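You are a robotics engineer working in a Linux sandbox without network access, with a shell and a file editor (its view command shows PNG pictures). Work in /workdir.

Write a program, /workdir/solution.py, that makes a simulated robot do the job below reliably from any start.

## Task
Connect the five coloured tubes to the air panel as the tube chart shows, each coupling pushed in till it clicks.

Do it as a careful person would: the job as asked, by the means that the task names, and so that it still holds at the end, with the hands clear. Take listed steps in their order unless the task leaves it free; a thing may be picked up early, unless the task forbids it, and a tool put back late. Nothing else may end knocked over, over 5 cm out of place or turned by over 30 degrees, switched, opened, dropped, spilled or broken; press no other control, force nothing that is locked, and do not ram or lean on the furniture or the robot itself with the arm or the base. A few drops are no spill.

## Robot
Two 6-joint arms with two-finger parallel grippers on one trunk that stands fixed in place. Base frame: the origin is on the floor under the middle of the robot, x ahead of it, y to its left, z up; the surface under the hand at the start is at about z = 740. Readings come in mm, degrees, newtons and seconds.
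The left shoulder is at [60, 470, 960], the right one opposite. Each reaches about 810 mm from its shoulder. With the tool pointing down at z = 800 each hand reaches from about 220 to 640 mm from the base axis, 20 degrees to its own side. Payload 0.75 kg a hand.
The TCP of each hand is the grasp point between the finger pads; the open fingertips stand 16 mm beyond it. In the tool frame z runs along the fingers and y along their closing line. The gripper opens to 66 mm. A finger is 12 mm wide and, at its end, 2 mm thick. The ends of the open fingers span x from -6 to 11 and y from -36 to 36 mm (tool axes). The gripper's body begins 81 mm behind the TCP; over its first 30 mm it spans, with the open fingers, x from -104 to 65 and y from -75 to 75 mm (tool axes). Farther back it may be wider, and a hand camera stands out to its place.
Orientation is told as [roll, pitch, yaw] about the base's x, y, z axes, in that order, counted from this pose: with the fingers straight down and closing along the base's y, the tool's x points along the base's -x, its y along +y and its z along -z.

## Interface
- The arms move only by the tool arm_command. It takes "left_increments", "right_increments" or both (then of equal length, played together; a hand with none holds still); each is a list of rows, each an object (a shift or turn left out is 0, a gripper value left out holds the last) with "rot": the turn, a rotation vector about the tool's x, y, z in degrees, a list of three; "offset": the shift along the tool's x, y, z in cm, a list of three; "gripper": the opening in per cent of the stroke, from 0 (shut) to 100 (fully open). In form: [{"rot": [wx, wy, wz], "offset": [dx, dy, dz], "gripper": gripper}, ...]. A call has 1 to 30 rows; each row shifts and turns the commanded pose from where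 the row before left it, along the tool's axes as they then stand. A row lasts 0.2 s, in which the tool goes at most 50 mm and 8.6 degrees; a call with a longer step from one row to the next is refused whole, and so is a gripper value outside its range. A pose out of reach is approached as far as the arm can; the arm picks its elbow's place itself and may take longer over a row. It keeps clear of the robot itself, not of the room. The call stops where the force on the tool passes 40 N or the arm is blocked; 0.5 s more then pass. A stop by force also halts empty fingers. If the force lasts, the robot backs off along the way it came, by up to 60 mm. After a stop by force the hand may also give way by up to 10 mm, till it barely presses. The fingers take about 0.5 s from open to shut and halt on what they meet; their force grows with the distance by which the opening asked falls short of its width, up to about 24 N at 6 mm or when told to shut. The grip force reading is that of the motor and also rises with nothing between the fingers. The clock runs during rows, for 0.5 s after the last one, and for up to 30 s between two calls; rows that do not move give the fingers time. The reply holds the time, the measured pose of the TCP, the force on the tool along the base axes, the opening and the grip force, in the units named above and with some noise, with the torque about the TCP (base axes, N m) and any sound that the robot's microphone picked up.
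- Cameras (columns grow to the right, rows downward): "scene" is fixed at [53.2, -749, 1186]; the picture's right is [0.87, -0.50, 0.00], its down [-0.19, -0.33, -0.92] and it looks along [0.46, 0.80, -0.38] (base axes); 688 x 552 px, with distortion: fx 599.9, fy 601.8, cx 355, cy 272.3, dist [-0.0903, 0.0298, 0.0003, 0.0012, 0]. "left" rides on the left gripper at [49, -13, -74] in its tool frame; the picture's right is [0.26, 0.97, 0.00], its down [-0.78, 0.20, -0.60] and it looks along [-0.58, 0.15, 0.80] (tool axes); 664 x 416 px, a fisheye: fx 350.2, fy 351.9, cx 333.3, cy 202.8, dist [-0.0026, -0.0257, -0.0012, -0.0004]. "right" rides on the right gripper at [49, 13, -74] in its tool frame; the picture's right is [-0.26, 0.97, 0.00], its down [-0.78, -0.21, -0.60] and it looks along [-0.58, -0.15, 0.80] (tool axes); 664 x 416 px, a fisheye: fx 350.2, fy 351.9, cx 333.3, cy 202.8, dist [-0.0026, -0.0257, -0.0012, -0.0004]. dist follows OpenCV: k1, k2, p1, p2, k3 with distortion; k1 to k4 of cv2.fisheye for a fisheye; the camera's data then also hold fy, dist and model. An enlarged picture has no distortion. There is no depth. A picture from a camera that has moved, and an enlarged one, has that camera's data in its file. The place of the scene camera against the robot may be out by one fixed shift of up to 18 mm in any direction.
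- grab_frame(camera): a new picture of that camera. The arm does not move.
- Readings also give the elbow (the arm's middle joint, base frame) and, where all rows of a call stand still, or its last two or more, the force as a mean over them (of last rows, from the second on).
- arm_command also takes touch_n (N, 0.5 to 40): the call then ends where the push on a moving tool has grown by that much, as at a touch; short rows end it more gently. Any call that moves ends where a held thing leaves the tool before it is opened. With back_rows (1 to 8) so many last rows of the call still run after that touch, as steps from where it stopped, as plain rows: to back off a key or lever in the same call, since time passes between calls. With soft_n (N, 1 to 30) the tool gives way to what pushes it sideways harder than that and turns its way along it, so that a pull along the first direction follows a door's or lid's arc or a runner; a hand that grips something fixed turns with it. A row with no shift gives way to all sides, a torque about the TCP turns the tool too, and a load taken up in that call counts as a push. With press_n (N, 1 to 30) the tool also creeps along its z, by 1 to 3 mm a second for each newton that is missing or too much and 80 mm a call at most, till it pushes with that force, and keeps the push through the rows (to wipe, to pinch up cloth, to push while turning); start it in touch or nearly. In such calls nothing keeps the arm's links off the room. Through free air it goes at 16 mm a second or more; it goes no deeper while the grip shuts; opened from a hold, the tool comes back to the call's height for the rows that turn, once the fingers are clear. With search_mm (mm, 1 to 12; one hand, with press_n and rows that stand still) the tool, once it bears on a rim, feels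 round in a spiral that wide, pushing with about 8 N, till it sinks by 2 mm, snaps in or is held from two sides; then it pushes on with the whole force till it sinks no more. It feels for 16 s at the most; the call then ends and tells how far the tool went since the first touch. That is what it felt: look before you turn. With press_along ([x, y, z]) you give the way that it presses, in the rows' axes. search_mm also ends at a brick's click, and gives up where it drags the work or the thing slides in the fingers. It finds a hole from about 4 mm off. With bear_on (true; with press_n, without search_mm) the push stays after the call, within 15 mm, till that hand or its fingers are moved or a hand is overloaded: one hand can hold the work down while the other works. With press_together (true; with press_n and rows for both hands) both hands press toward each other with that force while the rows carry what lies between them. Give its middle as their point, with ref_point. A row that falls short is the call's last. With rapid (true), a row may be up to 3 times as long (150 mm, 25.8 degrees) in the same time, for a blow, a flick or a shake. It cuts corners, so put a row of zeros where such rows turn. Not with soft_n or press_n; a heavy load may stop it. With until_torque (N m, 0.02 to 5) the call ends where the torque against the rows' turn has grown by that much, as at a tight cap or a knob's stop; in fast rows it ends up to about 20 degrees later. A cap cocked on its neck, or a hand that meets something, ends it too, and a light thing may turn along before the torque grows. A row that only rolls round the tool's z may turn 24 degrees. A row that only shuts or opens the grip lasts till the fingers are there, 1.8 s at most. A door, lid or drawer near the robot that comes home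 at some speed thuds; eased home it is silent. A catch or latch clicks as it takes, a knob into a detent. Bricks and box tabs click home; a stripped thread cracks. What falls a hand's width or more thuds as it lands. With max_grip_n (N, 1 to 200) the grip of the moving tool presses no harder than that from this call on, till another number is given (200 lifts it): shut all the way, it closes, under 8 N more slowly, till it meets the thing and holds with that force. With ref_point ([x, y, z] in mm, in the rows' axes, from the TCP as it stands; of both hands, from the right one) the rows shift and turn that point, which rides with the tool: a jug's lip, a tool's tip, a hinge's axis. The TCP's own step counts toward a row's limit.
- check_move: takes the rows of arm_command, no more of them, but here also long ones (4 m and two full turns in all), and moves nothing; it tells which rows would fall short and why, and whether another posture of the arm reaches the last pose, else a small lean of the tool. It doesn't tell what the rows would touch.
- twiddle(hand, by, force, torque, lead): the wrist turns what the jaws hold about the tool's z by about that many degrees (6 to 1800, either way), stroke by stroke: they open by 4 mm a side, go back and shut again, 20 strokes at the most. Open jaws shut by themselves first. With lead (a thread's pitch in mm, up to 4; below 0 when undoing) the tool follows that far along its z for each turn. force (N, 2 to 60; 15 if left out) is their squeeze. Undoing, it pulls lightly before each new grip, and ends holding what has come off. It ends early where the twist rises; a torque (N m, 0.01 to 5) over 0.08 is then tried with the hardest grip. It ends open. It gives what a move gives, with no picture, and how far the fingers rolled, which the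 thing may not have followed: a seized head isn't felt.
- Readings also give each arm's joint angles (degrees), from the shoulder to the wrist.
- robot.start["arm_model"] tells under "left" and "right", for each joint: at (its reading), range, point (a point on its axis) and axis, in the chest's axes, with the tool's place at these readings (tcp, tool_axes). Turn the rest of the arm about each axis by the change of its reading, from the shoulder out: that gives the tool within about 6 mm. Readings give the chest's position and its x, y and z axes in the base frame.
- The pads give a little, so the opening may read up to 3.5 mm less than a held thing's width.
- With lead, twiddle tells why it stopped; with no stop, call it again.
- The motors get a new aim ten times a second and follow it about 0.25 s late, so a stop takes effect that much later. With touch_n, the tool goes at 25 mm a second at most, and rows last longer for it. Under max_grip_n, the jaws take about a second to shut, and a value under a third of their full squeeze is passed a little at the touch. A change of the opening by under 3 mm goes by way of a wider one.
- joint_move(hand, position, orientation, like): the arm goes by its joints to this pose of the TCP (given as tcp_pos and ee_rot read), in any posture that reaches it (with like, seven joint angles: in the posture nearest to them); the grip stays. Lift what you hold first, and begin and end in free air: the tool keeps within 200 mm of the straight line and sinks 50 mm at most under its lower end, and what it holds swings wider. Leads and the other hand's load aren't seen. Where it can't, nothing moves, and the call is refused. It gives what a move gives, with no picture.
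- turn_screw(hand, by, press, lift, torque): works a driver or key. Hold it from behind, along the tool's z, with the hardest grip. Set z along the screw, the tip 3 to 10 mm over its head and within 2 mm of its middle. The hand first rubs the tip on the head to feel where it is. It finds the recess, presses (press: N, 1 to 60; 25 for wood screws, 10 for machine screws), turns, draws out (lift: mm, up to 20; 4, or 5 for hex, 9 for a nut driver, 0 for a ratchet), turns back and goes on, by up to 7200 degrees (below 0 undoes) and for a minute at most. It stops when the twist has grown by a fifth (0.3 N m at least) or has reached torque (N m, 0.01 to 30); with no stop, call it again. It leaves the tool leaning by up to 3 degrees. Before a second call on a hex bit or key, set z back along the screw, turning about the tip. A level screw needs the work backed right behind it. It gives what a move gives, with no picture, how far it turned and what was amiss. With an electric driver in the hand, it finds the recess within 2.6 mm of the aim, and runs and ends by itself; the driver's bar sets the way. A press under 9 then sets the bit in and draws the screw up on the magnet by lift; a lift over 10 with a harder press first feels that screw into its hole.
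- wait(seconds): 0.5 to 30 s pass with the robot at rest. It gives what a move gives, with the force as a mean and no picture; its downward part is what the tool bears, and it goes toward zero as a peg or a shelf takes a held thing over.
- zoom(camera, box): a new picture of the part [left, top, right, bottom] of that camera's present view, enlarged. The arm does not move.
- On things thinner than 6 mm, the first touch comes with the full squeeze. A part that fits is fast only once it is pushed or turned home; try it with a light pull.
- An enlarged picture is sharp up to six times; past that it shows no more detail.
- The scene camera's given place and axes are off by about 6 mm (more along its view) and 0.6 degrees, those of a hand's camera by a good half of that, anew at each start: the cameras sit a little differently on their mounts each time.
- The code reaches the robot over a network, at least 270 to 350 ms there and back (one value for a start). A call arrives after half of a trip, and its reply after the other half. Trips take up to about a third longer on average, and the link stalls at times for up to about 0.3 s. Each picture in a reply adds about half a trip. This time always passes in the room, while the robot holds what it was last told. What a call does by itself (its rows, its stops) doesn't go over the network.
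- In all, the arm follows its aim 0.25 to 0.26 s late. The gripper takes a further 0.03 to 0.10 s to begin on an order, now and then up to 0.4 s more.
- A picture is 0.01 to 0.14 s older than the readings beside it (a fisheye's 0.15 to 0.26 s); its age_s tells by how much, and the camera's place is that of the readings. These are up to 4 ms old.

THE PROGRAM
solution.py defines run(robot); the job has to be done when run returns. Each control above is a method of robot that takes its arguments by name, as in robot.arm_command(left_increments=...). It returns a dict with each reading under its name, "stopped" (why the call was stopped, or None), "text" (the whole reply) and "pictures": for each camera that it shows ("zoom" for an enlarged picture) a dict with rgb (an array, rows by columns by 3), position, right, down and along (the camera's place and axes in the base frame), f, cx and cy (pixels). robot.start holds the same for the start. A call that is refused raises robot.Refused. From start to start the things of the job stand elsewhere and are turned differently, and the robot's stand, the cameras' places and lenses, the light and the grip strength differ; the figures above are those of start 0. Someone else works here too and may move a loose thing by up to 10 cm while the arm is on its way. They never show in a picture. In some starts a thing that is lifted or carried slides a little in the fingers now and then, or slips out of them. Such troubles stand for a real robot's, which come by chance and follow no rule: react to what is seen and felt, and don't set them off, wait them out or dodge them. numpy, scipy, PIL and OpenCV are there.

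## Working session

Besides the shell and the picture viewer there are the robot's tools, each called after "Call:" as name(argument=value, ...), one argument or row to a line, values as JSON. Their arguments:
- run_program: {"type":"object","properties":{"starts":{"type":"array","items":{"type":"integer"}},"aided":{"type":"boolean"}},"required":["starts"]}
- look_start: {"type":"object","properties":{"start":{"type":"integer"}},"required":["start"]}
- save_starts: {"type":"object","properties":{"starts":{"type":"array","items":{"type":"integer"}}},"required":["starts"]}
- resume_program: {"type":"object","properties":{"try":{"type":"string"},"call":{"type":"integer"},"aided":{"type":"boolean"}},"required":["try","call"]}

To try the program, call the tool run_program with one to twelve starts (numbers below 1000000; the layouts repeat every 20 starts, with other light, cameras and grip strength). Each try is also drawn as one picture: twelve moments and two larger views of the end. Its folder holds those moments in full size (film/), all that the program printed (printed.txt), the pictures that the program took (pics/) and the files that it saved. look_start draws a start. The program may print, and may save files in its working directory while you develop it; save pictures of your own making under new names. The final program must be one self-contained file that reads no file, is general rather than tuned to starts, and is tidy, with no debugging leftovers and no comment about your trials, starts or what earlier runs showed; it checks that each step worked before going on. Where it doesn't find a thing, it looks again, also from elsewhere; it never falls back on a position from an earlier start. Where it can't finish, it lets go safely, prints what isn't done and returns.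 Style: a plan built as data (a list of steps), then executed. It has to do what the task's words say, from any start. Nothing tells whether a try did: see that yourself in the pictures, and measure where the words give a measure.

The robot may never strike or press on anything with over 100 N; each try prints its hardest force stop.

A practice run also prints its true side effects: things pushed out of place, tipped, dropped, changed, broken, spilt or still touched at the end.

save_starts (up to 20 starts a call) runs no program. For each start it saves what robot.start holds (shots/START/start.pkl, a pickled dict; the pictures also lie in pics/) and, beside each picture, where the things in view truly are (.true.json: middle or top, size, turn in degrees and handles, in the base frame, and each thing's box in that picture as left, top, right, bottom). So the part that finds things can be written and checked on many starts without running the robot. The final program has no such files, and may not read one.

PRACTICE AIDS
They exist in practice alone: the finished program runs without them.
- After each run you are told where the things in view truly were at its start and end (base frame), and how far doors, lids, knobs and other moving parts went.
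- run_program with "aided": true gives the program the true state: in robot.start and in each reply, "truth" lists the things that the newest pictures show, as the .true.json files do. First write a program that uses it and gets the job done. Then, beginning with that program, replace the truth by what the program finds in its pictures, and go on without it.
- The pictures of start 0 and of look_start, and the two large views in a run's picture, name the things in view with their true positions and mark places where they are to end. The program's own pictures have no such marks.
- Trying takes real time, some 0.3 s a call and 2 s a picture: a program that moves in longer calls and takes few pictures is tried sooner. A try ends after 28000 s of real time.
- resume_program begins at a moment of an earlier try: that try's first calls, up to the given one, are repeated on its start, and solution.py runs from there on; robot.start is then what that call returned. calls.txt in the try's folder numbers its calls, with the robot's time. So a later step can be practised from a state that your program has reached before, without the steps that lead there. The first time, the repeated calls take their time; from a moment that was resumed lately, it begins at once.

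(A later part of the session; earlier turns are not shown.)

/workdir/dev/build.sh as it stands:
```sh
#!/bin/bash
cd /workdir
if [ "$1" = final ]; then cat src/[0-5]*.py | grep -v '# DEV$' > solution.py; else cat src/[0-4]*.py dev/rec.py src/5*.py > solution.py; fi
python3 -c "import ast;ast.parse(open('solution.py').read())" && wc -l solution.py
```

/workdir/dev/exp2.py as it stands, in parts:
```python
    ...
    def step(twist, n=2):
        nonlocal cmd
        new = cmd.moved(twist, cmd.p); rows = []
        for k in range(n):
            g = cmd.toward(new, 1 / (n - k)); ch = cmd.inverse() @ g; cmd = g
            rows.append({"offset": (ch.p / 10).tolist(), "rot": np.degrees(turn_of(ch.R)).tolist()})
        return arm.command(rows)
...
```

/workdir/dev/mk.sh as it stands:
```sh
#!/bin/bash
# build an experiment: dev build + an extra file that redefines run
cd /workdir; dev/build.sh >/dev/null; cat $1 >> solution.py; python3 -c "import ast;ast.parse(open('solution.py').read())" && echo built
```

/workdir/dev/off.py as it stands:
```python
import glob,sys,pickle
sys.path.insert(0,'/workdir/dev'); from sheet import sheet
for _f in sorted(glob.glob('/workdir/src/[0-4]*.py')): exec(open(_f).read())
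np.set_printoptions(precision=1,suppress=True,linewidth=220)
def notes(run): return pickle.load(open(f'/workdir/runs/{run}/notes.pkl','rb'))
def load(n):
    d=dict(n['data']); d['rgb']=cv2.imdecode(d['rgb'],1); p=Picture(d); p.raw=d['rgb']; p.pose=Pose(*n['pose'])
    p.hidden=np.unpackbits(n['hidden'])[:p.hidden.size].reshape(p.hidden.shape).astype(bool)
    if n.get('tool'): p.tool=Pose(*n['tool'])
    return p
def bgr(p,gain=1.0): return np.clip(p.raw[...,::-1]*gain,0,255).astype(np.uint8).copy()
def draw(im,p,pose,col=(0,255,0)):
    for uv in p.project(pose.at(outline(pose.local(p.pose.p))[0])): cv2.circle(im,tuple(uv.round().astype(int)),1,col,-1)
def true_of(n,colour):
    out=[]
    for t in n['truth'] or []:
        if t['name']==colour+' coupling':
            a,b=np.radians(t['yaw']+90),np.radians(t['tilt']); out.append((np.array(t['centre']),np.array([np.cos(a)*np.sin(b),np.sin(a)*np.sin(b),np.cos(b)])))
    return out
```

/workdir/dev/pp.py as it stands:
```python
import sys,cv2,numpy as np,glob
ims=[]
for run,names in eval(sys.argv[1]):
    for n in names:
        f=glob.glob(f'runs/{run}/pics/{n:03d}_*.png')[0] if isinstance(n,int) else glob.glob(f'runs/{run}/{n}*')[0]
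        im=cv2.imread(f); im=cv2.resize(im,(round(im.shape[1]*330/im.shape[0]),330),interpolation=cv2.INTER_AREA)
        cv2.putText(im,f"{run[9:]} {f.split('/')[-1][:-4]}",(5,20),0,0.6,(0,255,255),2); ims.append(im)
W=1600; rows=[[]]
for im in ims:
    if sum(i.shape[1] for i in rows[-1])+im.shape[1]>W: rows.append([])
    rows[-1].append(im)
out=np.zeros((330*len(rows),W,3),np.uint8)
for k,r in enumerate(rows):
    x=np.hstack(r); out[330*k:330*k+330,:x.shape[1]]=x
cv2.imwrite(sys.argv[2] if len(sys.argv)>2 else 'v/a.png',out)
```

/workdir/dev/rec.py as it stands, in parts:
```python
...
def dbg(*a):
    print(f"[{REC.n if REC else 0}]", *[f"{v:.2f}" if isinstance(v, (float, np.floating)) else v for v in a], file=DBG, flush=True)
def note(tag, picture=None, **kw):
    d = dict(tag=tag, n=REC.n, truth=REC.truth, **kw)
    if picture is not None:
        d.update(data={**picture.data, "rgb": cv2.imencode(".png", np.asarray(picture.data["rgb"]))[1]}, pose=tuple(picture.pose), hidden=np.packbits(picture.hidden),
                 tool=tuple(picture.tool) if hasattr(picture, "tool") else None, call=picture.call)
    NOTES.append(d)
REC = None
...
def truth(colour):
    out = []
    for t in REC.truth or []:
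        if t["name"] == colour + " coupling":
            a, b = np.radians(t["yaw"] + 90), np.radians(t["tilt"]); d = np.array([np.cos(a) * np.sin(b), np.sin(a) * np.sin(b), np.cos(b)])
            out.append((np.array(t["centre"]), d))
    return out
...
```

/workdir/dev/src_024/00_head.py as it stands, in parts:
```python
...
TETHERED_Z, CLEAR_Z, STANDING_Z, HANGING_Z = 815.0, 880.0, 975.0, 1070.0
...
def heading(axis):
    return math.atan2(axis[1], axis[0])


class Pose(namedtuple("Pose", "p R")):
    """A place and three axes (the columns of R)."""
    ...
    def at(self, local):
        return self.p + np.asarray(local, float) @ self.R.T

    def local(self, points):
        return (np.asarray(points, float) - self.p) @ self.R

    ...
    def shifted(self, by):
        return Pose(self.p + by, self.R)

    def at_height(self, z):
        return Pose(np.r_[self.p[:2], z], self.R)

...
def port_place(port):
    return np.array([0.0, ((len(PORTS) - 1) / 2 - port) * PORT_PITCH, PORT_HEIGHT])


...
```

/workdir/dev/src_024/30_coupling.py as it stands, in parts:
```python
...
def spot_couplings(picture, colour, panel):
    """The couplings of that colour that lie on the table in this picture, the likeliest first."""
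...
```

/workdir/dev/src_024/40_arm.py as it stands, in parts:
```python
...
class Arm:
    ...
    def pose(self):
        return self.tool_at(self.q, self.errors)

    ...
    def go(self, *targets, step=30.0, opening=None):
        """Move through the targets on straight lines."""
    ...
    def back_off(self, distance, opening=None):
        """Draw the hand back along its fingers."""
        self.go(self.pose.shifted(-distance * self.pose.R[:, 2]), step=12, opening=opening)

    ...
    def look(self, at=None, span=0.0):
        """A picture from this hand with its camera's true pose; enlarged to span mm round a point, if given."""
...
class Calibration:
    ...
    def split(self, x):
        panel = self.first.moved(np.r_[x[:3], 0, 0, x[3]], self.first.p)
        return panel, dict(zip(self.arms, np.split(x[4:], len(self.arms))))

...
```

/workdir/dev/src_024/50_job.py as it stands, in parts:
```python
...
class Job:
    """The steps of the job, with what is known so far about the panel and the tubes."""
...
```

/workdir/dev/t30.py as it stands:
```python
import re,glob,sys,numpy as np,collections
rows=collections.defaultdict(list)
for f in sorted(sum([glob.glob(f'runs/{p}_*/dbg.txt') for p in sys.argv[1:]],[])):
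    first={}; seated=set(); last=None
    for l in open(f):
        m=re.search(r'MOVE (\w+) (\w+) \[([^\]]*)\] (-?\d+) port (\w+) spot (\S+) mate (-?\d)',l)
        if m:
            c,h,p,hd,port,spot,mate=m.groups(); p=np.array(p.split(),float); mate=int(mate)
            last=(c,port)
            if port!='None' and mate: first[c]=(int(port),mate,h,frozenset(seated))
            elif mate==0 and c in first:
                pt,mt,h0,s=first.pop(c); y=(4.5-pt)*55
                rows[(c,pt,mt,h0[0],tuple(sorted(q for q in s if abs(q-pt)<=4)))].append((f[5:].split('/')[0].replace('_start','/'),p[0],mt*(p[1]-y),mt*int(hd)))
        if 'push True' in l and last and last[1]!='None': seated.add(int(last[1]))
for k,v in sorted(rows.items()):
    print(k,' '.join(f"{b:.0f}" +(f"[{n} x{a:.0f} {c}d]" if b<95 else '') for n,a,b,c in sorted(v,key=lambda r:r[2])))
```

```bash
cd /workdir; for r in 026_start89319 026_start55656 026_start341 026_start2225; do echo == $r; awk '/PLAN/{print} /MOVE yellow/{p=1} /MOVE (red|green|black|blue)/{p=0} p' runs/$r/dbg.txt | grep -E "MOVE|held|examined|SETBACK|TUG|thud|crowd" | cut -c1-150; done; python3 dev/t30.py 026
```

```text
== 026_start89319
[161] MOVE yellow right [-134.7 -107.2    9.2] 23 port None spot -60.00 mate -1
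[166]   examined [-133.4 -105.     8.3] err [6.  2.2 0.6] 1 pitch 1 head 23 share 0.79 score 0.93
[166]   crowd 53.70 of 11 79
[187] MOVE yellow left [-96.6 -22.5   9. ] -1 port 1 spot None mate -1
[191]   examined [-94.8 -19.9   8.6] err [6.  2.5 0.8] 0 pitch 0 head 0 share 0.79 score 1.00
[191]   crowd 0.00 of 0 0
[202]   held [ 3.4  0.9 10.4] moved [ 0.   0.9 -1.2] 3.52 err [3.3 3.5 0.2] 5 pitch 3 head 0 share 0.90
[226] MOVE yellow left [-56.   71.1   9.4] -26 port 3 spot None mate 0
[230]   examined [-55.2  71.1   7.3] err [ 4.9  2.8 -0.4] 1 pitch 0 head -25 share 0.76 score 1.00
[230]   crowd 0.00 of 0 0
[240]   held [-0.   0.9 11.4] moved [-1.7  0.9 -0.9] 0.75 err [4.  3.9 1.1] 1 pitch 1 head 0 share 0.88
== 026_start55656
[82] MOVE yellow right [-111.3 -180.8    8.5] -18 port None spot 20.00 mate -1
[87]   examined [-109.  -179.8    9.7] err [ 0.6 -2.   0. ] 1 pitch 7 head -24 share 0.73 score 0.92
[87]   crowd 61.92 of 60 2593
[217] MOVE yellow left [-96.2  74.3  10.6] 2 port 1 spot None mate -1
[222]   examined [-97.9  72.9  12.1] err [-1.  -3.3  1.5] 1 pitch 8 head 1 share 0.54 score 0.78
[222]   crowd 73.32 of 36 216
[234]   held [ 3.7  0.1 12.7] moved [0.9 0.1 1.6] 1.98 err [ 2.7 -2.4 -1.1] 2 pitch 2 head 0 share 0.80
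[257] MOVE yellow left [  1.  239.2   9. ] 54 port 3 spot None mate 0
[257] SETBACK the hand has no room at the coupling 
[259] MOVE yellow left [ -0.2 217.3   8.2] 52 port 3 spot None mate 0
[259] SETBACK the hand has no room at the coupling 
[261] MOVE yellow left [  0.7 220.1   8.2] 53 port 3 spot None mate 0
[263] TUG inf None
[263] SETBACK the tube offers no hold 
[265] MOVE yellow left [  0.1 220.2   8.2] 52 port 3 spot None mate 0
[265] SETBACK the hand has no room at the coupling 
[267] MOVE yellow left [  0.7 219.5   8.2] 52 port 3 spot None mate 0
[269] TUG inf None
[269] SETBACK the tube offers no hold 
== 026_start341
[104] MOVE yellow right [ -66.  -107.5    8.8] 8 port None spot 20.00 mate -1
[109]   examined [ -65.3 -106.4    7.7] err [ 3.7  5.2 -0.4] 1 pitch 0 head 8 share 0.88 score 1.00
[109]   crowd 0.00 of 0 0
[129] MOVE yellow left [-97.3  63.2   9.1] 3 port 1 spot None mate -1
[133]   examined [-98.5  64.4   9. ] err [-0.3  5.6  0.8] 0 pitch 0 head 3 share 0.82 score 1.00
[133]   crowd 0.00 of 0 0
[144]   held [ 0.3  1.  11.6] moved [-0.2  1.   0.6] 2.15 err [-0.1  5.6  0.4] 3 pitch 2 head 1 share 0.85
[165] MOVE yellow left [-32.7 174.8   9.2] 20 port 3 spot None mate 0
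[169]   examined [-30.3 175.5   7. ] err [ 1.7  6.5 -1.1] 2 pitch 2 head 19 share 0.63 score 1.00
[169]   crowd 427.49 of 238 1682
[169] SETBACK another tube is in the fingers' way 
[172] MOVE yellow left [-33.5 174.5  10.1] 20 port 3 spot None mate 0
[174] TUG 43.72 (array([-148.1,  143.7,   19.1]), array([-49., -50.,   0.]))
[179] SETBACK the fingers did not close on the right thing 
[185] MOVE yellow left [-24.6 166.7   9.6] 17 port 3 spot None mate 0
[190]   examined [-24.5 166.7   9. ] err [-1.4  5.7  0.9] 1 pitch 1 head 16 share 0.79 score 0.98
[190]   crowd 103.97 of 42 151
[201]   held [-1.4  1.2 17.2] moved [-0.2  1.2  1.2] 1.25 err [ 1.8  5.7 -0.7] 1 pitch 1 head 1 share 0.87
== 026_start2225
[54] MOVE yellow right [-126.  -168.     9.2] -2 port None spot -520.00 mate 1
[61]   examined [-126.4 -168.1    8.3] err [ 4.1 -0.8  0.6] 1 pitch -1 head -1 share 0.83 score 1.00
[61]   crowd 0.00 of 0 0
[408] MOVE yellow right [ -93.9 -560.9    8.6] -1 port 3 spot None mate 1
[412]   examined [ -91.8 -561.2    5.5] err [ 6.4 -0.1 -2.2] 2 pitch 2 head -1 share 0.67 score 1.00
[412]   crowd 0.00 of 0 0
[423]   held [ 2.1 -0.  13. ] moved [ 0.2 -0.  -2.5] 0.82 err [ 5.5 -0.8 -0.3] 2 pitch 0 head 0 share 0.92
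[447] MOVE yellow left [-63.4 209.1   8.6] 30 port 1 spot None mate 0
[451]   examined [-64.7 209.5   7.5] err [ 5.1 -0.5 -0.2] 1 pitch 1 head 30 share 0.79 score 1.00
[451]   crowd 60.00 of 0 830
[462]   held [ 0.8  0.9 14.6] moved [-0.   0.9 -0. ] 0.96 err [ 6.2 -1.2 -0.5] 1 pitch 0 head -1 share 0.83
('black', 6, -1, 'r', ()) 116
('blue', 0, -1, 'l', (4,)) 116
('blue', 2, 1, 'l', ()) 119 119
('green', 7, 1, 'r', (6, 9)) 106
('red', 5, 1, 'r', (2, 4, 6, 7, 9)) 104
('yellow', 1, -1, 'l', ()) 18[026/341 x-33 -20d]
('yellow', 1, -1, 'l', (0, 2)) -47[026/55656 x1 -54d] 121
('yellow', 3, 1, 'r', (0, 2, 4, 5, 6, 7)) 127
```

```bash
cd /workdir; cat > dev/exp24.py <<'E'

def where(job, colour, tag):
    job.robot.grab_frame(camera="scene")
    T = truth(colour); arm = job.holding.arm
    T.sort(key=lambda t: np.linalg.norm(t[0] - arm.pose.p))
    mid = [t["centre"] for t in REC.truth if t["name"] == colour + " tube"]
    if len(T) == 2:
        dbg("W", tag, "held z", round(T[0][0][2]), "free", (T[1][0] - T[0][0])[:2].round(), "z", round(T[1][0][2]), "axis", (T[1][1] * 10).round(), "mid", mid and (mid[0] - T[0][0]).round())
    else:
        dbg("W", tag, len(T))
_carry = Job.carry
def carry(self, step, target):
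    if not step.mate: return _carry(self, step, target)
    arm, panel = step.arm, self.bench.panel
    arm.back_off(45)
    x, y, _ = panel.local(arm.pose.p)
    top = Pose(panel.at([np.clip(x, -110, -60), y, 0]), arm.pose.R)
    arm.go(top.at_height(HANGING_Z), target.at_height(HANGING_Z))
    dbg("W mate", step.mate, step.colour, step.port)
    for k in range(3): where(self, step.colour, "top")
    for z in range(1010, int(target.p[2]), -20):
        arm.go(target.at_height(z), step=15); where(self, step.colour, z)
    arm.go(target); where(self, step.colour, "end")
    raise KeyboardInterrupt
Job.carry = carry
_run = run
def run(robot):
    try:
        _run(robot)
    except KeyboardInterrupt:
        pass
E
dev/mk.sh dev/exp24.py
```

```text
built
```

Call:
run_program(
  starts=[341,55656],
  aided=true,
)

```text
start 341: the program ran to its end; ended at 145 s after 94 calls; force stops 0; side effects: al blue tube b is still touched; picture: runs/027_start341/film.png
truly, at the start (base frame, mm): blue tube middle [329.0, 20.0, 745.0]; blue coupling middle [389.0, 114.0, 748.0], turned -54.0 degrees; blue coupling middle [438.0, 36.0, 748.0], turned -59.0 degrees; yellow tube middle [388.0, -210.0, 744.0]; yellow coupling middle [483.0, -157.0, 748.0], turned -83.0 degrees; yellow coupling middle [494.0, -237.0, 748.0], turned -82.0 degrees; green tube middle [379.0, 133.0, 744.0]; green coupling middle [467.0, 198.0, 748.0], turned -76.0 degrees; green coupling middle [487.0, 120.0, 748.0], turned -75.0 degrees; red tube middle [333.0, -398.0, 744.0]; red coupling middle [402.0, -314.0, 748.0], turned -61.0 degrees; red coupling middle [441.0, -384.0, 748.0], turned -61.0 degrees; black tube middle [383.0, -99.0, 744.0]; black coupling middle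 [472.0, -37.0, 748.0], turned -77.0 degrees; black coupling middle [490.0, -115.0, 748.0], turned -77.0 degrees; tube chart middle [777.0, -91.0, 903.0], turned -92.0 degrees
truly, at the end (base frame, mm): blue tube middle [354.0, 288.0, 747.0]; blue coupling middle [455.0, 334.0, 748.0], turned -85.0 degrees; blue coupling middle [454.0, 250.0, 764.0], turned -91.0 degrees; yellow tube middle [388.0, -210.0, 744.0]; yellow coupling middle [483.0, -157.0, 748.0], turned -83.0 degrees; yellow coupling middle [494.0, -237.0, 748.0], turned -82.0 degrees; green tube middle [379.0, 133.0, 744.0]; green coupling middle [467.0, 198.0, 748.0], turned -76.0 degrees; green coupling middle [486.0, 120.0, 748.0], turned -75.0 degrees; red tube middle [333.0, -398.0, 744.0]; red coupling middle [402.0, -314.0, 748.0], turned -61.0 degrees; red coupling middle [441.0, -384.0, 748.0], turned -61.0 degrees; black tube middle [383.0, -99.0, 744.0]; black coupling middle [472.0, -37.0, 748.0], turned -77.0 degrees; black coupling middle [490.0, -115.0, 748.0], turned -77.0 degrees

start 55656: the program ran to its end; ended at 141 s after 96 calls; force stops 0; side effects: al black tube b is still touched; picture: runs/027_start55656/film.png
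truly, at the start (base frame, mm): blue tube middle [293.0, 91.0, 744.0]; blue coupling middle [393.0, 135.0, 748.0], turned -88.0 degrees; blue coupling middle [396.0, 55.0, 748.0], turned -87.0 degrees; yellow tube middle [296.0, -216.0, 749.0]; yellow coupling middle [393.0, -205.0, 750.0], turned 113.0 degrees; yellow coupling middle [390.0, -230.0, 749.0], turned 65.0 degrees; green tube middle [371.0, 291.0, 744.0]; green coupling middle [480.0, 290.0, 748.0], turned -112.0 degrees; green coupling middle [450.0, 216.0, 748.0], turned -112.0 degrees; red tube middle [348.0, -291.0, 744.0]; red coupling middle [455.0, -275.0, 748.0], turned -103.0 degrees; red coupling middle [437.0, -352.0, 748.0], turned -103.0 degrees; black tube middle [315.0, -94.0, 744.0]; black coupling middle [398.0, -28.0, 748.0], turned -73.0 degrees; black coupling middle [421.0, -89.0, 748.0], turned -66.0 degrees; tube chart middle [736.0, 34.0, 903.0], turned -89.0 degrees
truly, at the end (base frame, mm): blue tube middle [293.0, 91.0, 744.0]; blue coupling middle [393.0, 135.0, 748.0], turned -88.0 degrees; blue coupling middle [396.0, 55.0, 748.0], turned -87.0 degrees; yellow tube middle [296.0, -216.0, 749.0]; yellow coupling middle [393.0, -205.0, 750.0], turned 113.0 degrees; yellow coupling middle [390.0, -230.0, 749.0], turned 65.0 degrees; green tube middle [371.0, 291.0, 744.0]; green coupling middle [480.0, 290.0, 748.0], turned -112.0 degrees; green coupling middle [450.0, 216.0, 748.0], turned -112.0 degrees; red tube middle [348.0, -291.0, 744.0]; red coupling middle [455.0, -275.0, 748.0], turned -103.0 degrees; red coupling middle [437.0, -352.0, 748.0], turned -103.0 degrees; black tube middle [292.0, -577.0, 747.0]; black coupling middle [371.0, -495.0, 748.0], turned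 -66.0 degrees; black coupling middle [405.0, -610.0, 762.0], turned -89.0 degrees; green cassette middle [435.0, -800.0, 756.0], turned -85.0 degrees
```

```bash
cd /workdir; grep -h "\] W" runs/027_*/dbg.txt
```

```text
[65] W mate 1 blue None
[66] W top held z 1063 free [-95.  87.] z 820 axis [-1.  5.  9.] mid [-114.   17.  -99.]
[67] W top held z 1063 free [-72.  29.] z 799 axis [-1.  4.  9.] mid [-105.   -1. -108.]
[68] W top held z 1063 free [-101.   75.] z 809 axis [-1.  4.  9.] mid [-113.   12. -103.]
[70] W 1010 held z 998 free [-97.  67.] z 763 axis [-1.  5.  9.] mid [-118.    8.  -93.]
[72] W 990 held z 979 free [-100.   65.] z 762 axis [-0.  6.  8.] mid [-122.    4.  -84.]
[74] W 970 held z 958 free [-81.  82.] z 759 axis [1. 7. 7.] mid [-119.   12.  -79.]
[76] W 950 held z 940 free [-82.  82.] z 758 axis [2. 8. 6.] mid [-122.    9.  -72.]
[78] W 930 held z 920 free [-54. 112.] z 753 axis [4. 8. 4.] mid [-111.   22.  -78.]
[80] W 910 held z 899 free [-56. 111.] z 751 axis [5. 8. 3.] mid [-113.   19.  -72.]
[82] W 890 held z 878 free [-34. 119.] z 751 axis [7. 7. 3.] mid [-108.   32.  -64.]
[84] W 870 held z 858 free [ 2. 89.] z 749 axis [10.  3.  1.] mid [-96.  30. -67.]
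[86] W 850 held z 840 free [ 2. 89.] z 748 axis [10.  2.  0.] mid [-97.  31. -60.]
[88] W 830 held z 820 free [ 2. 88.] z 748 axis [10.  2.  0.] mid [-98.  33. -49.]
[90] W 810 held z 797 free [ 1. 87.] z 748 axis [10.  1.  0.] mid [-100.   37.  -36.]
[92] W 790 held z 779 free [ 1. 84.] z 748 axis [10.  1.  0.] mid [-100.   37.  -27.]
[94] W end held z 764 free [ 1. 84.] z 748 axis [10.  1.  0.] mid [-100.   38.  -17.]
[67] W mate 1 black None
[68] W top held z 1059 free [-103.   71.] z 809 axis [-2.  4.  9.] mid [-113.    7. -101.]
[69] W top held z 1059 free [-91.  71.] z 813 axis [-1.  5.  9.] mid [-112.   10.  -99.]
[70] W top held z 1059 free [-99.  57.] z 804 axis [-2.  4.  9.] mid [-112.    3. -102.]
[72] W 1010 held z 995 free [-99.  65.] z 763 axis [-1.  5.  9.] mid [-118.    8.  -89.]
[74] W 990 held z 981 free [-89.  76.] z 762 axis [0. 6. 8.] mid [-118.   13.  -85.]
[76] W 970 held z 959 free [-80.  86.] z 760 axis [2. 6. 8.] mid [-118.   17.  -77.]
[78] W 950 held z 941 free [-71.  93.] z 759 axis [3. 7. 7.] mid [-117.   21.  -71.]
[80] W 930 held z 920 free [-71.  92.] z 756 axis [4. 7. 6.] mid [-120.   16.  -66.]
[82] W 910 held z 900 free [-47. 109.] z 754 axis [6. 7. 4.] mid [-112.   26.  -65.]
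[84] W 890 held z 879 free [-48. 108.] z 751 axis [7. 7. 3.] mid [-113.   24.  -60.]
[86] W 870 held z 860 free [-41. 113.] z 751 axis [8. 6. 3.] mid [-112.   29.  -53.]
[88] W 850 held z 841 free [-34. 118.] z 749 axis [9. 5. 1.] mid [-110.   32.  -52.]
[90] W 830 held z 820 free [-35. 118.] z 748 axis [9. 4. 0.] mid [-111.   31.  -48.]
[92] W 810 held z 800 free [-35. 116.] z 748 axis [9. 4. 0.] mid [-112.   31.  -37.]
[94] W 790 held z 780 free [-36. 116.] z 748 axis [9. 4. 0.] mid [-113.   32.  -26.]
[96] W end held z 762 free [-34. 115.] z 748 axis [9. 4. 0.] mid [-113.   33.  -15.]
```

```bash
cd /workdir; cat > dev/exp25.py <<'E'

RNG = np.random.default_rng()
def where(job, step, tag):
    arm = step.arm
    picture = arm.look()
    T = truth(step.colour)
    if len(T) < 2:
        job.robot.grab_frame(camera="scene"); T = truth(step.colour)
    T.sort(key=lambda t: np.linalg.norm(t[0] - arm.pose.p))
    if len(T) == 2:
        d = (T[1][0] - T[0][0]); a = T[1][1] * np.sign(T[1][1][0])
        dbg("W", tag, step.colour, step.port, step.mate, round(d[0]), round(d[1] * step.mate), round(T[1][0][2]), round(step.mate * math.degrees(heading(a))))
    else:
        dbg("W", tag, step.colour, step.port, step.mate, "unseen")
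    note("landing", picture, colour=step.colour, port=step.port, mate=step.mate, panel=tuple(job.bench.panel), seated=job.bench.seated, variant=tag)
_carry = Job.carry
def carry(self, step, target):
    if not step.mate or step.port is None: return _carry(self, step, target)
    arm, panel = step.arm, self.bench.panel
    _carry(self, step, target); where(self, step, "first")
    left = step.mate * self.bench.left
    for k in range(12):
        v = k % 4
        far = target.shifted(arm.side * self.bench.left * RNG.uniform(60, 220) - 30 * X)
        arm.go(target.at_height(HANGING_Z), far.at_height(HANGING_Z))
        out = target.shifted(left * (0 if v == 0 else 50))
        arm.go(out.at_height(HANGING_Z), out.at_height(STANDING_Z))
        path = {0: [], 1: [], 2: [out.at_height(870), target.at_height(825)], 3: [target.at_height(900)]}[v]
        arm.go(*path, target, step=15)
        where(self, step, f"v{v}")
Job.carry = carry
E
dev/mk.sh dev/exp25.py
```

```text
built
```

Call:
run_program(
  starts=[341,89319,2225,106,120],
  aided=true,
)

```text
start 341: the program ran to its end; ended at 3124 s after 1742 calls; force stops 0; side effects: none; picture: runs/028_start341/film.png
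truly, at the start (base frame, mm): blue tube middle [329.0, 20.0, 745.0]; blue coupling middle [389.0, 114.0, 748.0], turned -54.0 degrees; blue coupling middle [438.0, 36.0, 748.0], turned -59.0 degrees; yellow tube middle [388.0, -210.0, 744.0]; yellow coupling middle [483.0, -157.0, 748.0], turned -83.0 degrees; yellow coupling middle [494.0, -237.0, 748.0], turned -82.0 degrees; green tube middle [379.0, 133.0, 744.0]; green coupling middle [467.0, 198.0, 748.0], turned -76.0 degrees; green coupling middle [487.0, 120.0, 748.0], turned -75.0 degrees; red tube middle [333.0, -398.0, 744.0]; red coupling middle [402.0, -314.0, 748.0], turned -61.0 degrees; red coupling middle [441.0, -384.0, 748.0], turned -61.0 degrees; black tube middle [383.0, -99.0, 744.0]; black coupling middle [472.0, -37.0, 748.0], turned -77.0 degrees; black coupling middle [490.0, -115.0, 748.0], turned -77.0 degrees; tube chart middle [777.0, -91.0, 903.0], turned -92.0 degrees
truly, at the end (base frame, mm): blue tube middle [439.0, 143.0, 768.0]; blue coupling middle [538.0, 198.0, 780.0], turned -90.0 degrees; blue coupling middle [538.0, 87.0, 780.0], turned -89.0 degrees; yellow tube middle [439.0, 87.0, 768.0]; yellow coupling middle [538.0, 142.0, 780.0], turned -89.0 degrees; yellow coupling middle [538.0, 33.0, 780.0], turned -90.0 degrees; green tube middle [442.0, -105.0, 769.0]; green coupling middle [538.0, -23.0, 780.0], turned -88.0 degrees; green coupling middle [538.0, -187.0, 780.0], turned -92.0 degrees; red tube middle [443.0, -160.0, 767.0]; red coupling middle [538.0, -78.0, 780.0], turned -90.0 degrees; red coupling middle [538.0, -242.0, 780.0], turned -91.0 degrees; black tube middle [453.0, -216.0, 772.0]; black coupling middle [538.0, -297.0, 780.0], turned -93.0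 degrees; black coupling middle [538.0, -133.0, 780.0], turned -88.0 degrees
green tube: clicked into METER IN
green tube: clicked into FILTER OUT
yellow tube: clicked into DRYER OUT
yellow tube: clicked into FILTER IN
blue tube: the coupling has slid too far in the fingers
blue tube: clicked into DRYER IN
blue tube: clicked into AIR OUT
red tube: the coupling has slid too far in the fingers
red tube: the coupling has slid too far in the fingers
red tube: clicked into METER OUT
red tube: clicked into MIXER IN
black tube: the coupling has slid too far in the fingers
black tube: the coupling has slid too far in the fingers
black tube: the coupling has slid too far in the fingers
black tube: the coupling has slid too far in the fingers
black tube: clicked into COUNTER IN
black tube: clicked into MIXER OUT
All five tubes are connected.

start 89319: the program ran to its end; ended at 1833 s after 1066 calls; force stops 0; side effects: none; picture: runs/028_start89319/film.png
truly, at the start (base frame, mm): blue tube middle [299.0, 187.0, 744.0]; blue coupling middle [403.0, 221.0, 748.0], turned -93.0 degrees; blue coupling middle [398.0, 141.0, 748.0], turned -93.0 degrees; yellow tube middle [295.0, -173.0, 744.0]; yellow coupling middle [366.0, -105.0, 748.0], turned -67.0 degrees; yellow coupling middle [381.0, -121.0, 748.0], turned -39.0 degrees; green tube middle [346.0, 338.0, 744.0]; green coupling middle [439.0, 394.0, 748.0], turned -81.0 degrees; green coupling middle [452.0, 315.0, 748.0], turned -81.0 degrees; red tube middle [338.0, -280.0, 744.0]; red coupling middle [443.0, -266.0, 748.0], turned -105.0 degrees; red coupling middle [431.0, -338.0, 748.0], turned -101.0 degrees; black tube middle [333.0, -21.0, 744.0]; black coupling middle [425.0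, 37.0, 748.0], turned -80.0 degrees; black coupling middle [439.0, -42.0, 748.0], turned -80.0 degrees; tube chart middle [731.0, -78.0, 903.0], turned -89.0 degrees
truly, at the end (base frame, mm): blue tube middle [389.0, 193.0, 766.0]; blue coupling middle [488.0, 247.0, 780.0], turned -90.0 degrees; blue coupling middle [488.0, 138.0, 780.0], turned -90.0 degrees; yellow tube middle [388.0, 138.0, 768.0]; yellow coupling middle [487.0, 192.0, 780.0], turned -90.0 degrees; yellow coupling middle [488.0, 82.0, 780.0], turned -90.0 degrees; green tube middle [393.0, -56.0, 768.0]; green coupling middle [488.0, 27.0, 780.0], turned -89.0 degrees; green coupling middle [488.0, -137.0, 780.0], turned -90.0 degrees; red tube middle [392.0, -108.0, 769.0]; red coupling middle [488.0, -28.0, 780.0], turned -89.0 degrees; red coupling middle [488.0, -192.0, 780.0], turned -93.0 degrees; black tube middle [404.0, -164.0, 772.0]; black coupling middle [487.0, -246.0, 780.0], turned -93.0 degrees; black coupling middle [488.0, -83.0, 780.0], turned -88.0 degrees
blue tube: clicked into AIR OUT
blue tube: clicked into DRYER IN
yellow tube: clicked into DRYER OUT
yellow tube: clicked into FILTER IN
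red tube: clicked into MIXER IN
red tube: clicked into METER OUT
green tube: clicked into FILTER OUT
green tube: clicked into METER IN
black tube: the coupling has slid too far in the fingers
black tube: holds without a click in COUNTER IN
black tube: may be loose in COUNTER IN
black tube: clicked into COUNTER IN
black tube: clicked into MIXER OUT
All five tubes are connected.

start 2225: the program ran to its end; ended at 1565 s after 916 calls; force stops 0; side effects: none; picture: runs/028_start2225/film.png
truly, at the start (base frame, mm): blue tube middle [302.0, 38.0, 744.0]; blue coupling middle [401.0, 83.0, 748.0], turned -87.0 degrees; blue coupling middle [405.0, 3.0, 748.0], turned -87.0 degrees; yellow tube middle [272.0, -226.0, 744.0]; yellow coupling middle [374.0, -188.0, 748.0], turned -91.0 degrees; yellow coupling middle [373.0, -268.0, 748.0], turned -91.0 degrees; green tube middle [282.0, 141.0, 744.0]; green coupling middle [372.0, 203.0, 748.0], turned -77.0 degrees; green coupling middle [389.0, 124.0, 748.0], turned -77.0 degrees; red tube middle [336.0, -445.0, 744.0]; red coupling middle [398.0, -355.0, 748.0], turned -56.0 degrees; red coupling middle [442.0, -422.0, 748.0], turned -56.0 degrees; black tube middle [320.0, -57.0, 744.0]; black coupling middle [428.0, -63.0, 748.0], turned -115.0 degrees; black coupling middle [395.0, -136.0, 748.0], turned -115.0 degrees; tube chart middle [749.0, -146.0, 903.0], turned -90.0 degrees
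truly, at the end (base frame, mm): blue tube middle [388.0, 93.0, 770.0]; blue coupling middle [488.0, 147.0, 781.0], turned -89.0 degrees; blue coupling middle [488.0, 38.0, 780.0], turned -90.0 degrees; yellow tube middle [389.0, 38.0, 767.0]; yellow coupling middle [488.0, 93.0, 780.0], turned -91.0 degrees; yellow coupling middle [488.0, -17.0, 780.0], turned -91.0 degrees; green tube middle [394.0, -158.0, 767.0]; green coupling middle [488.0, -73.0, 780.0], turned -89.0 degrees; green coupling middle [488.0, -237.0, 780.0], turned -91.0 degrees; red tube middle [405.0, -206.0, 780.0]; red coupling middle [488.0, -292.0, 780.0], turned -92.0 degrees; red coupling middle [488.0, -128.0, 780.0], turned -87.0 degrees; black tube middle [393.0, -266.0, 765.0]; black coupling middle [488.0, -183.0, 780.0], turned -88.0 degrees; black coupling middle [488.0, -347.0, 780.0], turned -91.0 degrees
black tube: clicked into MIXER OUT
black tube: clicked into COUNTER IN
green tube: clicked into METER IN
green tube: clicked into FILTER OUT
blue tube: clicked into DRYER IN
blue tube: clicked into AIR OUT
red tube: clicked into MIXER IN
red tube: clicked into METER OUT
yellow tube: clicked into FILTER IN
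yellow tube: clicked into DRYER OUT
All five tubes are connected.

start 106: the program ran to its end; ended at 1612 s after 955 calls; force stops 0; side effects: none; picture: runs/028_start106/film.png
truly, at the start (base frame, mm): blue tube middle [278.0, 107.0, 744.0]; blue coupling middle [377.0, 151.0, 748.0], turned -88.0 degrees; blue coupling middle [382.0, 72.0, 748.0], turned -88.0 degrees; yellow tube middle [372.0, -83.0, 746.0]; yellow coupling middle [476.0, -35.0, 748.0], turned -109.0 degrees; yellow coupling middle [450.0, -111.0, 748.0], turned -110.0 degrees; green tube middle [380.0, 394.0, 744.0]; green coupling middle [488.0, 409.0, 748.0], turned -104.0 degrees; green coupling middle [469.0, 331.0, 748.0], turned -104.0 degrees; red tube middle [284.0, -144.0, 745.0]; red coupling middle [377.0, -86.0, 749.0], turned -80.0 degrees; red coupling middle [391.0, -166.0, 748.0], turned -81.0 degrees; black tube middle [391.0, 164.0, 744.0]; black coupling middle [499.0, 163.0, 748.0], turned -113.0 degrees; black coupling middle [469.0, 89.0, 748.0], turned -112.0 degrees
truly, at the end (base frame, mm): blue tube middle [439.0, 242.0, 765.0]; blue coupling middle [538.0, 297.0, 780.0], turned -89.0 degrees; blue coupling middle [538.0, 188.0, 780.0], turned -91.0 degrees; yellow tube middle [451.0, 155.0, 769.0]; yellow coupling middle [538.0, 243.0, 780.0], turned -90.0 degrees; yellow coupling middle [538.0, 133.0, 780.0], turned -90.0 degrees; green tube middle [443.0, -4.0, 768.0]; green coupling middle [538.0, 78.0, 780.0], turned -90.0 degrees; green coupling middle [538.0, -87.0, 780.0], turned -91.0 degrees; red tube middle [442.0, -60.0, 770.0]; red coupling middle [538.0, 22.0, 780.0], turned -88.0 degrees; red coupling middle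 [538.0, -142.0, 780.0], turned -91.0 degrees; black tube middle [454.0, -116.0, 772.0]; black coupling middle [538.0, -197.0, 780.0], turned -92.0 degrees; black coupling middle [538.0, -33.0, 780.0], turned -88.0 degrees
blue tube: clicked into AIR OUT
blue tube: clicked into DRYER IN
yellow tube: clicked into DRYER OUT
yellow tube: clicked into FILTER IN
red tube: clicked into METER OUT
red tube: clicked into MIXER IN
green tube: clicked into FILTER OUT
green tube: clicked into METER IN
black tube: clicked into COUNTER IN
black tube: clicked into MIXER OUT
All five tubes are connected.

start 120: the program ran to its end; ended at 2281 s after 1256 calls; force stops 0; side effects: none; picture: runs/028_start120/film.png
truly, at the start (base frame, mm): blue tube middle [387.0, 95.0, 744.0]; blue coupling middle [491.0, 128.0, 748.0], turned -94.0 degrees; blue coupling middle [485.0, 48.0, 748.0], turned -94.0 degrees; yellow tube middle [300.0, -130.0, 745.0]; yellow coupling middle [383.0, -56.0, 748.0], turned -70.0 degrees; yellow coupling middle [409.0, -136.0, 749.0], turned -72.0 degrees; green tube middle [402.0, 328.0, 744.0]; green coupling middle [509.0, 308.0, 748.0], turned -122.0 degrees; green coupling middle [466.0, 240.0, 748.0], turned -122.0 degrees; red tube middle [333.0, -274.0, 744.0]; red coupling middle [440.0, -295.0, 748.0], turned -123.0 degrees; red coupling middle [397.0, -362.0, 748.0], turned -123.0 degrees; black tube middle [394.0, -121.0, 744.0]; black coupling middle [497.0, -86.0, 748.0], turned -93.0 degrees; black coupling middle [494.0, -166.0, 748.0], turned -93.0 degrees
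truly, at the end (base frame, mm): blue tube middle [439.0, 143.0, 768.0]; blue coupling middle [538.0, 197.0, 780.0], turned -89.0 degrees; blue coupling middle [538.0, 88.0, 780.0], turned -90.0 degrees; yellow tube middle [439.0, 88.0, 770.0]; yellow coupling middle [538.0, 142.0, 780.0], turned -90.0 degrees; yellow coupling middle [538.0, 33.0, 780.0], turned -90.0 degrees; green tube middle [442.0, -105.0, 769.0]; green coupling middle [538.0, -23.0, 780.0], turned -88.0 degrees; green coupling middle [538.0, -187.0, 780.0], turned -92.0 degrees; red tube middle [442.0, -160.0, 769.0]; red coupling middle [538.0, -78.0, 780.0], turned -90.0 degrees; red coupling middle [538.0, -242.0, 780.0], turned -91.0 degrees; black tube middle [456.0, -213.0, 771.0]; black coupling middle [538.0, -296.0, 780.0], turned -93.0 degrees; black coupling middle [537.0, -133.0, 780.0], turned -87.0 degrees
blue tube: clicked into DRYER IN
blue tube: clicked into AIR OUT
yellow tube: clicked into DRYER OUT
yellow tube: clicked into FILTER IN
green tube: the coupling has slid too far in the fingers
green tube: clicked into METER IN
green tube: clicked into FILTER OUT
red tube: the coupling has slid too far in the fingers
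red tube: the coupling has slid too far in the fingers
red tube: clicked into METER OUT
red tube: clicked into MIXER IN
black tube: clicked into COUNTER IN
black tube: clicked into MIXER OUT
All five tubes are connected.
```

```bash
cd /workdir; cat > dev/t31.py <<'E'
import glob,sys,collections,numpy as np
R=collections.defaultdict(list)
for f in sorted(glob.glob(f'runs/{sys.argv[1]}_*/dbg.txt')):
    for l in open(f):
        w=l.split()
        if len(w)>2 and w[1]=='W':
            R[w[2]].append((f.split('start')[1].split('/')[0],w[0],*w[3:]))
for k,v in sorted(R.items()):
    s=[r for r in v if r[-1]!='unseen']; y=np.array([int(r[6]) for r in s]); x=np.array([int(r[5]) for r in s])
    print(k,len(v),'unseen',len(v)-len(s),'y pct',np.percentile(y,[0,5,25,50,75,95,100]).round(),'x pct',np.percentile(x,[0,5,50,95,100]).round())
    print('    ',[' '.join(r) for r in s if int(r[6])<92 or int(r[7])>752])
E
python3 dev/t31.py 028; grep -c thud runs/028_*/dbg.txt
```

```text
first 36 unseen 0 y pct [ 87.  89.  99. 104. 112. 137. 153.] x pct [-35. -32. -13.   3.  10.]
     ['106 [307] yellow 1 -1 10 90 748 9', '2225 [266] green 7 1 3 87 748 7', '341 [1264] black 9 -1 -7 91 748 11', '89319 [449] red 5 -1 3 87 748 8']
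v0 108 unseen 0 y pct [ 76.  81.  93. 102. 111. 137. 148.] x pct [-93. -71. -15.   1.  10.]
     ['106 [313] yellow 1 -1 10 89 748 8', '106 [340] yellow 1 -1 10 91 748 9', '106 [367] yellow 1 -1 9 88 748 9', '120 [127] blue 0 -1 0 79 748 5', '120 [475] green 7 1 -3 91 748 10', '120 [582] green 7 1 -2 80 748 7', '120 [609] green 7 1 -1 86 748 8', '120 [752] red 8 1 -47 102 755 24', '120 [832] red 8 1 -78 85 756 29', '120 [993] red 8 1 -77 80 758 28', '2225 [272] green 7 1 1 84 748 6', '2225 [299] green 7 1 -10 91 748 12', '2225 [326] green 7 1 -8 87 748 10', '341 [673] blue 0 -1 0 76 748 4', '341 [810] red 8 1 -72 82 754 30', '341 [891] red 8 1 -84 91 752 35', '341 [945] red 8 1 -70 80 756 31', '341 [1025] red 8 1 -76 86 754 30', '341 [1052] red 8 1 -93 81 748 38', '341 [1507] black 9 -1 -10 86 748 10', '341 [1534] black 9 -1 -5 91 748 11', '89319 [455] red 5 -1 2 85 748 8', '89319 [482] red 5 -1 -8 86 748 10', '89319 [946] black 9 -1 -4 88 748 9']
v1 108 unseen 0 y pct [108. 117. 128. 134. 144. 160. 172.] x pct [-88. -59. -33.  -3.   7.]
     ['341 [1004] red 8 1 -88 131 754 46']
v2 108 unseen 0 y pct [ 72. 104. 128. 135. 145. 157. 169.] x pct [-98. -45. -20.   8.  12.]
     ['2225 [453] blue 0 -1 6 86 748 4', '2225 [617] red 5 1 8 90 748 6', '341 [687] blue 0 -1 -98 72 748 41']
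v3 108 unseen 0 y pct [ 56. 104. 118. 126. 139. 152. 159.] x pct [-79. -68. -39.  -1.  14.]
     ['341 [640] blue 0 -1 14 66 749 -3', '89319 [314] yellow 1 -1 13 56 748 -8']
runs/028_start106/dbg.txt:0
runs/028_start120/dbg.txt:0
runs/028_start2225/dbg.txt:0
runs/028_start341/dbg.txt:0
runs/028_start89319/dbg.txt:0
```

```bash
cd /workdir; cat > dev/t32.py <<'E'
exec(open('dev/off.py').read())
from multiprocessing import Pool
def one(run):
    out=[]
    for n in notes(run):
        if n['tag']!='landing': continue
        p=load(n); panel=Pose(*n['panel']); T=true_of(n,n['colour']); T.sort(key=lambda t:t[0][2]); c=T[0][0]
        found=[e for e in spot_couplings(p,n['colour'],panel)]
        good=[e for e in found if np.linalg.norm(e.place-c)<22]; other=[e for e in found if np.linalg.norm(e.place-c)>=22 and e.score>0.5]
        out.append((run,n['n'],n['colour'],n['port'],n['mate'],n['variant'],max([e.score for e in good] or [0]),[(panel.local(e.place).round()-[0,port_place(n['port'])[1],0],round(e.score,2)) for e in other]))
    return out
if __name__=='__main__':
    R=sum(Pool(5).map(one,[f.split('/')[1] for f in sorted(glob.glob('runs/028_*'))]),[])
    pickle.dump(R,open('/tmp/t32.pkl','wb'))
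    for v in ('first','v0','v1','v2','v3'):
        s=np.array([r[6] for r in R if r[5]==v]); print(v,len(s),'found',(s>0.5).sum(),np.percentile(s,[5,25,50]).round(2),'others',sum(bool(r[7]) for r in R if r[5]==v))
    print([r[:5] for r in R if r[5]=='v1' and r[6]<=0.5][:30])
    print([r[7] for r in R if r[5]=='v1' and r[7]][:12])
E
nproc; time python3 dev/t32.py; python3 dev/t30.py 028
```

```text
2
first 36 found 26 [0.  0.5 0.8] others 6
v0 108 found 80 [0.  0.5 0.8] others 10
v1 108 found 39 [0. 0. 0.] others 14
v2 108 found 55 [0.  0.  0.6] others 14
v3 108 found 36 [0. 0. 0.] others 8
[('028_start106', 79, 'blue', 2, 1), ('028_start106', 106, 'blue', 2, 1), ('028_start106', 133, 'blue', 2, 1), ('028_start106', 482, 'red', 8, 1), ('028_start106', 509, 'red', 8, 1), ('028_start106', 536, 'red', 8, 1), ('028_start106', 646, 'green', 4, -1), ('028_start106', 673, 'green', 4, -1), ('028_start106', 700, 'green', 4, -1), ('028_start106', 862, 'black', 9, -1), ('028_start120', 106, 'blue', 0, -1), ('028_start120', 133, 'blue', 0, -1), ('028_start120', 244, 'yellow', 1, -1), ('028_start120', 271, 'yellow', 1, -1), ('028_start120', 454, 'green', 7, 1), ('028_start120', 481, 'green', 7, 1), ('028_start120', 508, 'green', 7, 1), ('028_start120', 561, 'green', 7, 1), ('028_start120', 588, 'green', 7, 1), ('028_start120', 731, 'red', 8, 1), ('028_start120', 758, 'red', 8, 1), ('028_start120', 785, 'red', 8, 1), ('028_start120', 838, 'red', 8, 1), ('028_start120', 865, 'red', 8, 1), ('028_start120', 892, 'red', 8, 1), ('028_start120', 945, 'red', 8, 1), ('028_start120', 972, 'red', 8, 1), ('028_start120', 999, 'red', 8, 1), ('028_start2225', 109, 'black', 6, -1), ('028_start2225', 136, 'black', 6, -1)]
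[[(array([-64. ,  12.5,   9. ]), 0.51)], [(array([-71. ,  -8.5,   8. ]), np.float32(0.5))], [(array([-73. ,  -7.5,   8. ]), np.float32(0.5))], [(array([-70. ,  -5.5,   8. ]), np.float32(0.51))], [(array([-77. ,  -8.5,   8. ]), np.float32(0.51))], [(array([-62. , -11.5,   8. ]), np.float32(0.51))], [(array([-56. ,  10.5,   8. ]), np.float32(0.51))], [(array([-67. ,  13.5,   8. ]), np.float32(0.53))], [(array([-75. ,   7.5,   8. ]), np.float32(0.51))], [(array([-122. , -102.5,    8. ]), np.float32(0.54))], [(array([-112. , -112.5,    8. ]), np.float32(0.52))], [(array([-105. , -114.5,    8. ]), np.float32(0.51))]]
('black', 6, -1, 'r', ()) 137
('black', 9, -1, 'r', (5, 7, 8)) 134 136 140 149
('blue', 0, -1, 'l', ()) 133
('blue', 0, -1, 'l', (1, 3, 4)) 130
('blue', 0, -1, 'l', (4,)) 139
('blue', 2, 1, 'l', ()) 137 148
('green', 4, -1, 'l', (0, 1, 2, 3, 5, 8)) 148 156
('green', 7, 1, 'r', ()) 153
('green', 7, 1, 'r', (3,)) 129
('green', 7, 1, 'r', (6, 9)) 133
('red', 5, -1, 'r', (1, 2, 3)) 135
('red', 5, 1, 'r', (2, 4, 6, 7, 9)) 129
('red', 8, 1, 'r', ()) 138
('red', 8, 1, 'r', (4, 7)) 134 154
('yellow', 1, -1, 'l', (0, 2)) 100 131 141
('yellow', 1, -1, 'l', (4,)) 134
('yellow', 3, 1, 'r', (0, 2, 4, 5, 6, 7)) 154
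real	1m57.478s
user	3m21.811s
sys	0m1.447s
```

```bash
cd /workdir; python3 dev/pp.py "[('025_start89319',[268,270,285,287,291,293,298,315,336,351,365,380])]" v/a.png; python3 - <<'E'
import re
L=open('/workdir/runs/025_start89319/calls.txt').read().split('\n')
p=[l for l in L if 'arm_command' not in l]
print(p[55:64]); print(len(p))
E
```

```text
['247 398.7 s grab_frame', '249 402.4 s zoom', '252 406.9 s grab_frame', '254 410.6 s zoom', '256 412.8 s zoom', '259 417.5 s grab_frame', '261 420.3 s grab_frame', '263 423.0 s grab_frame', '265 425.5 s grab_frame']
121
```

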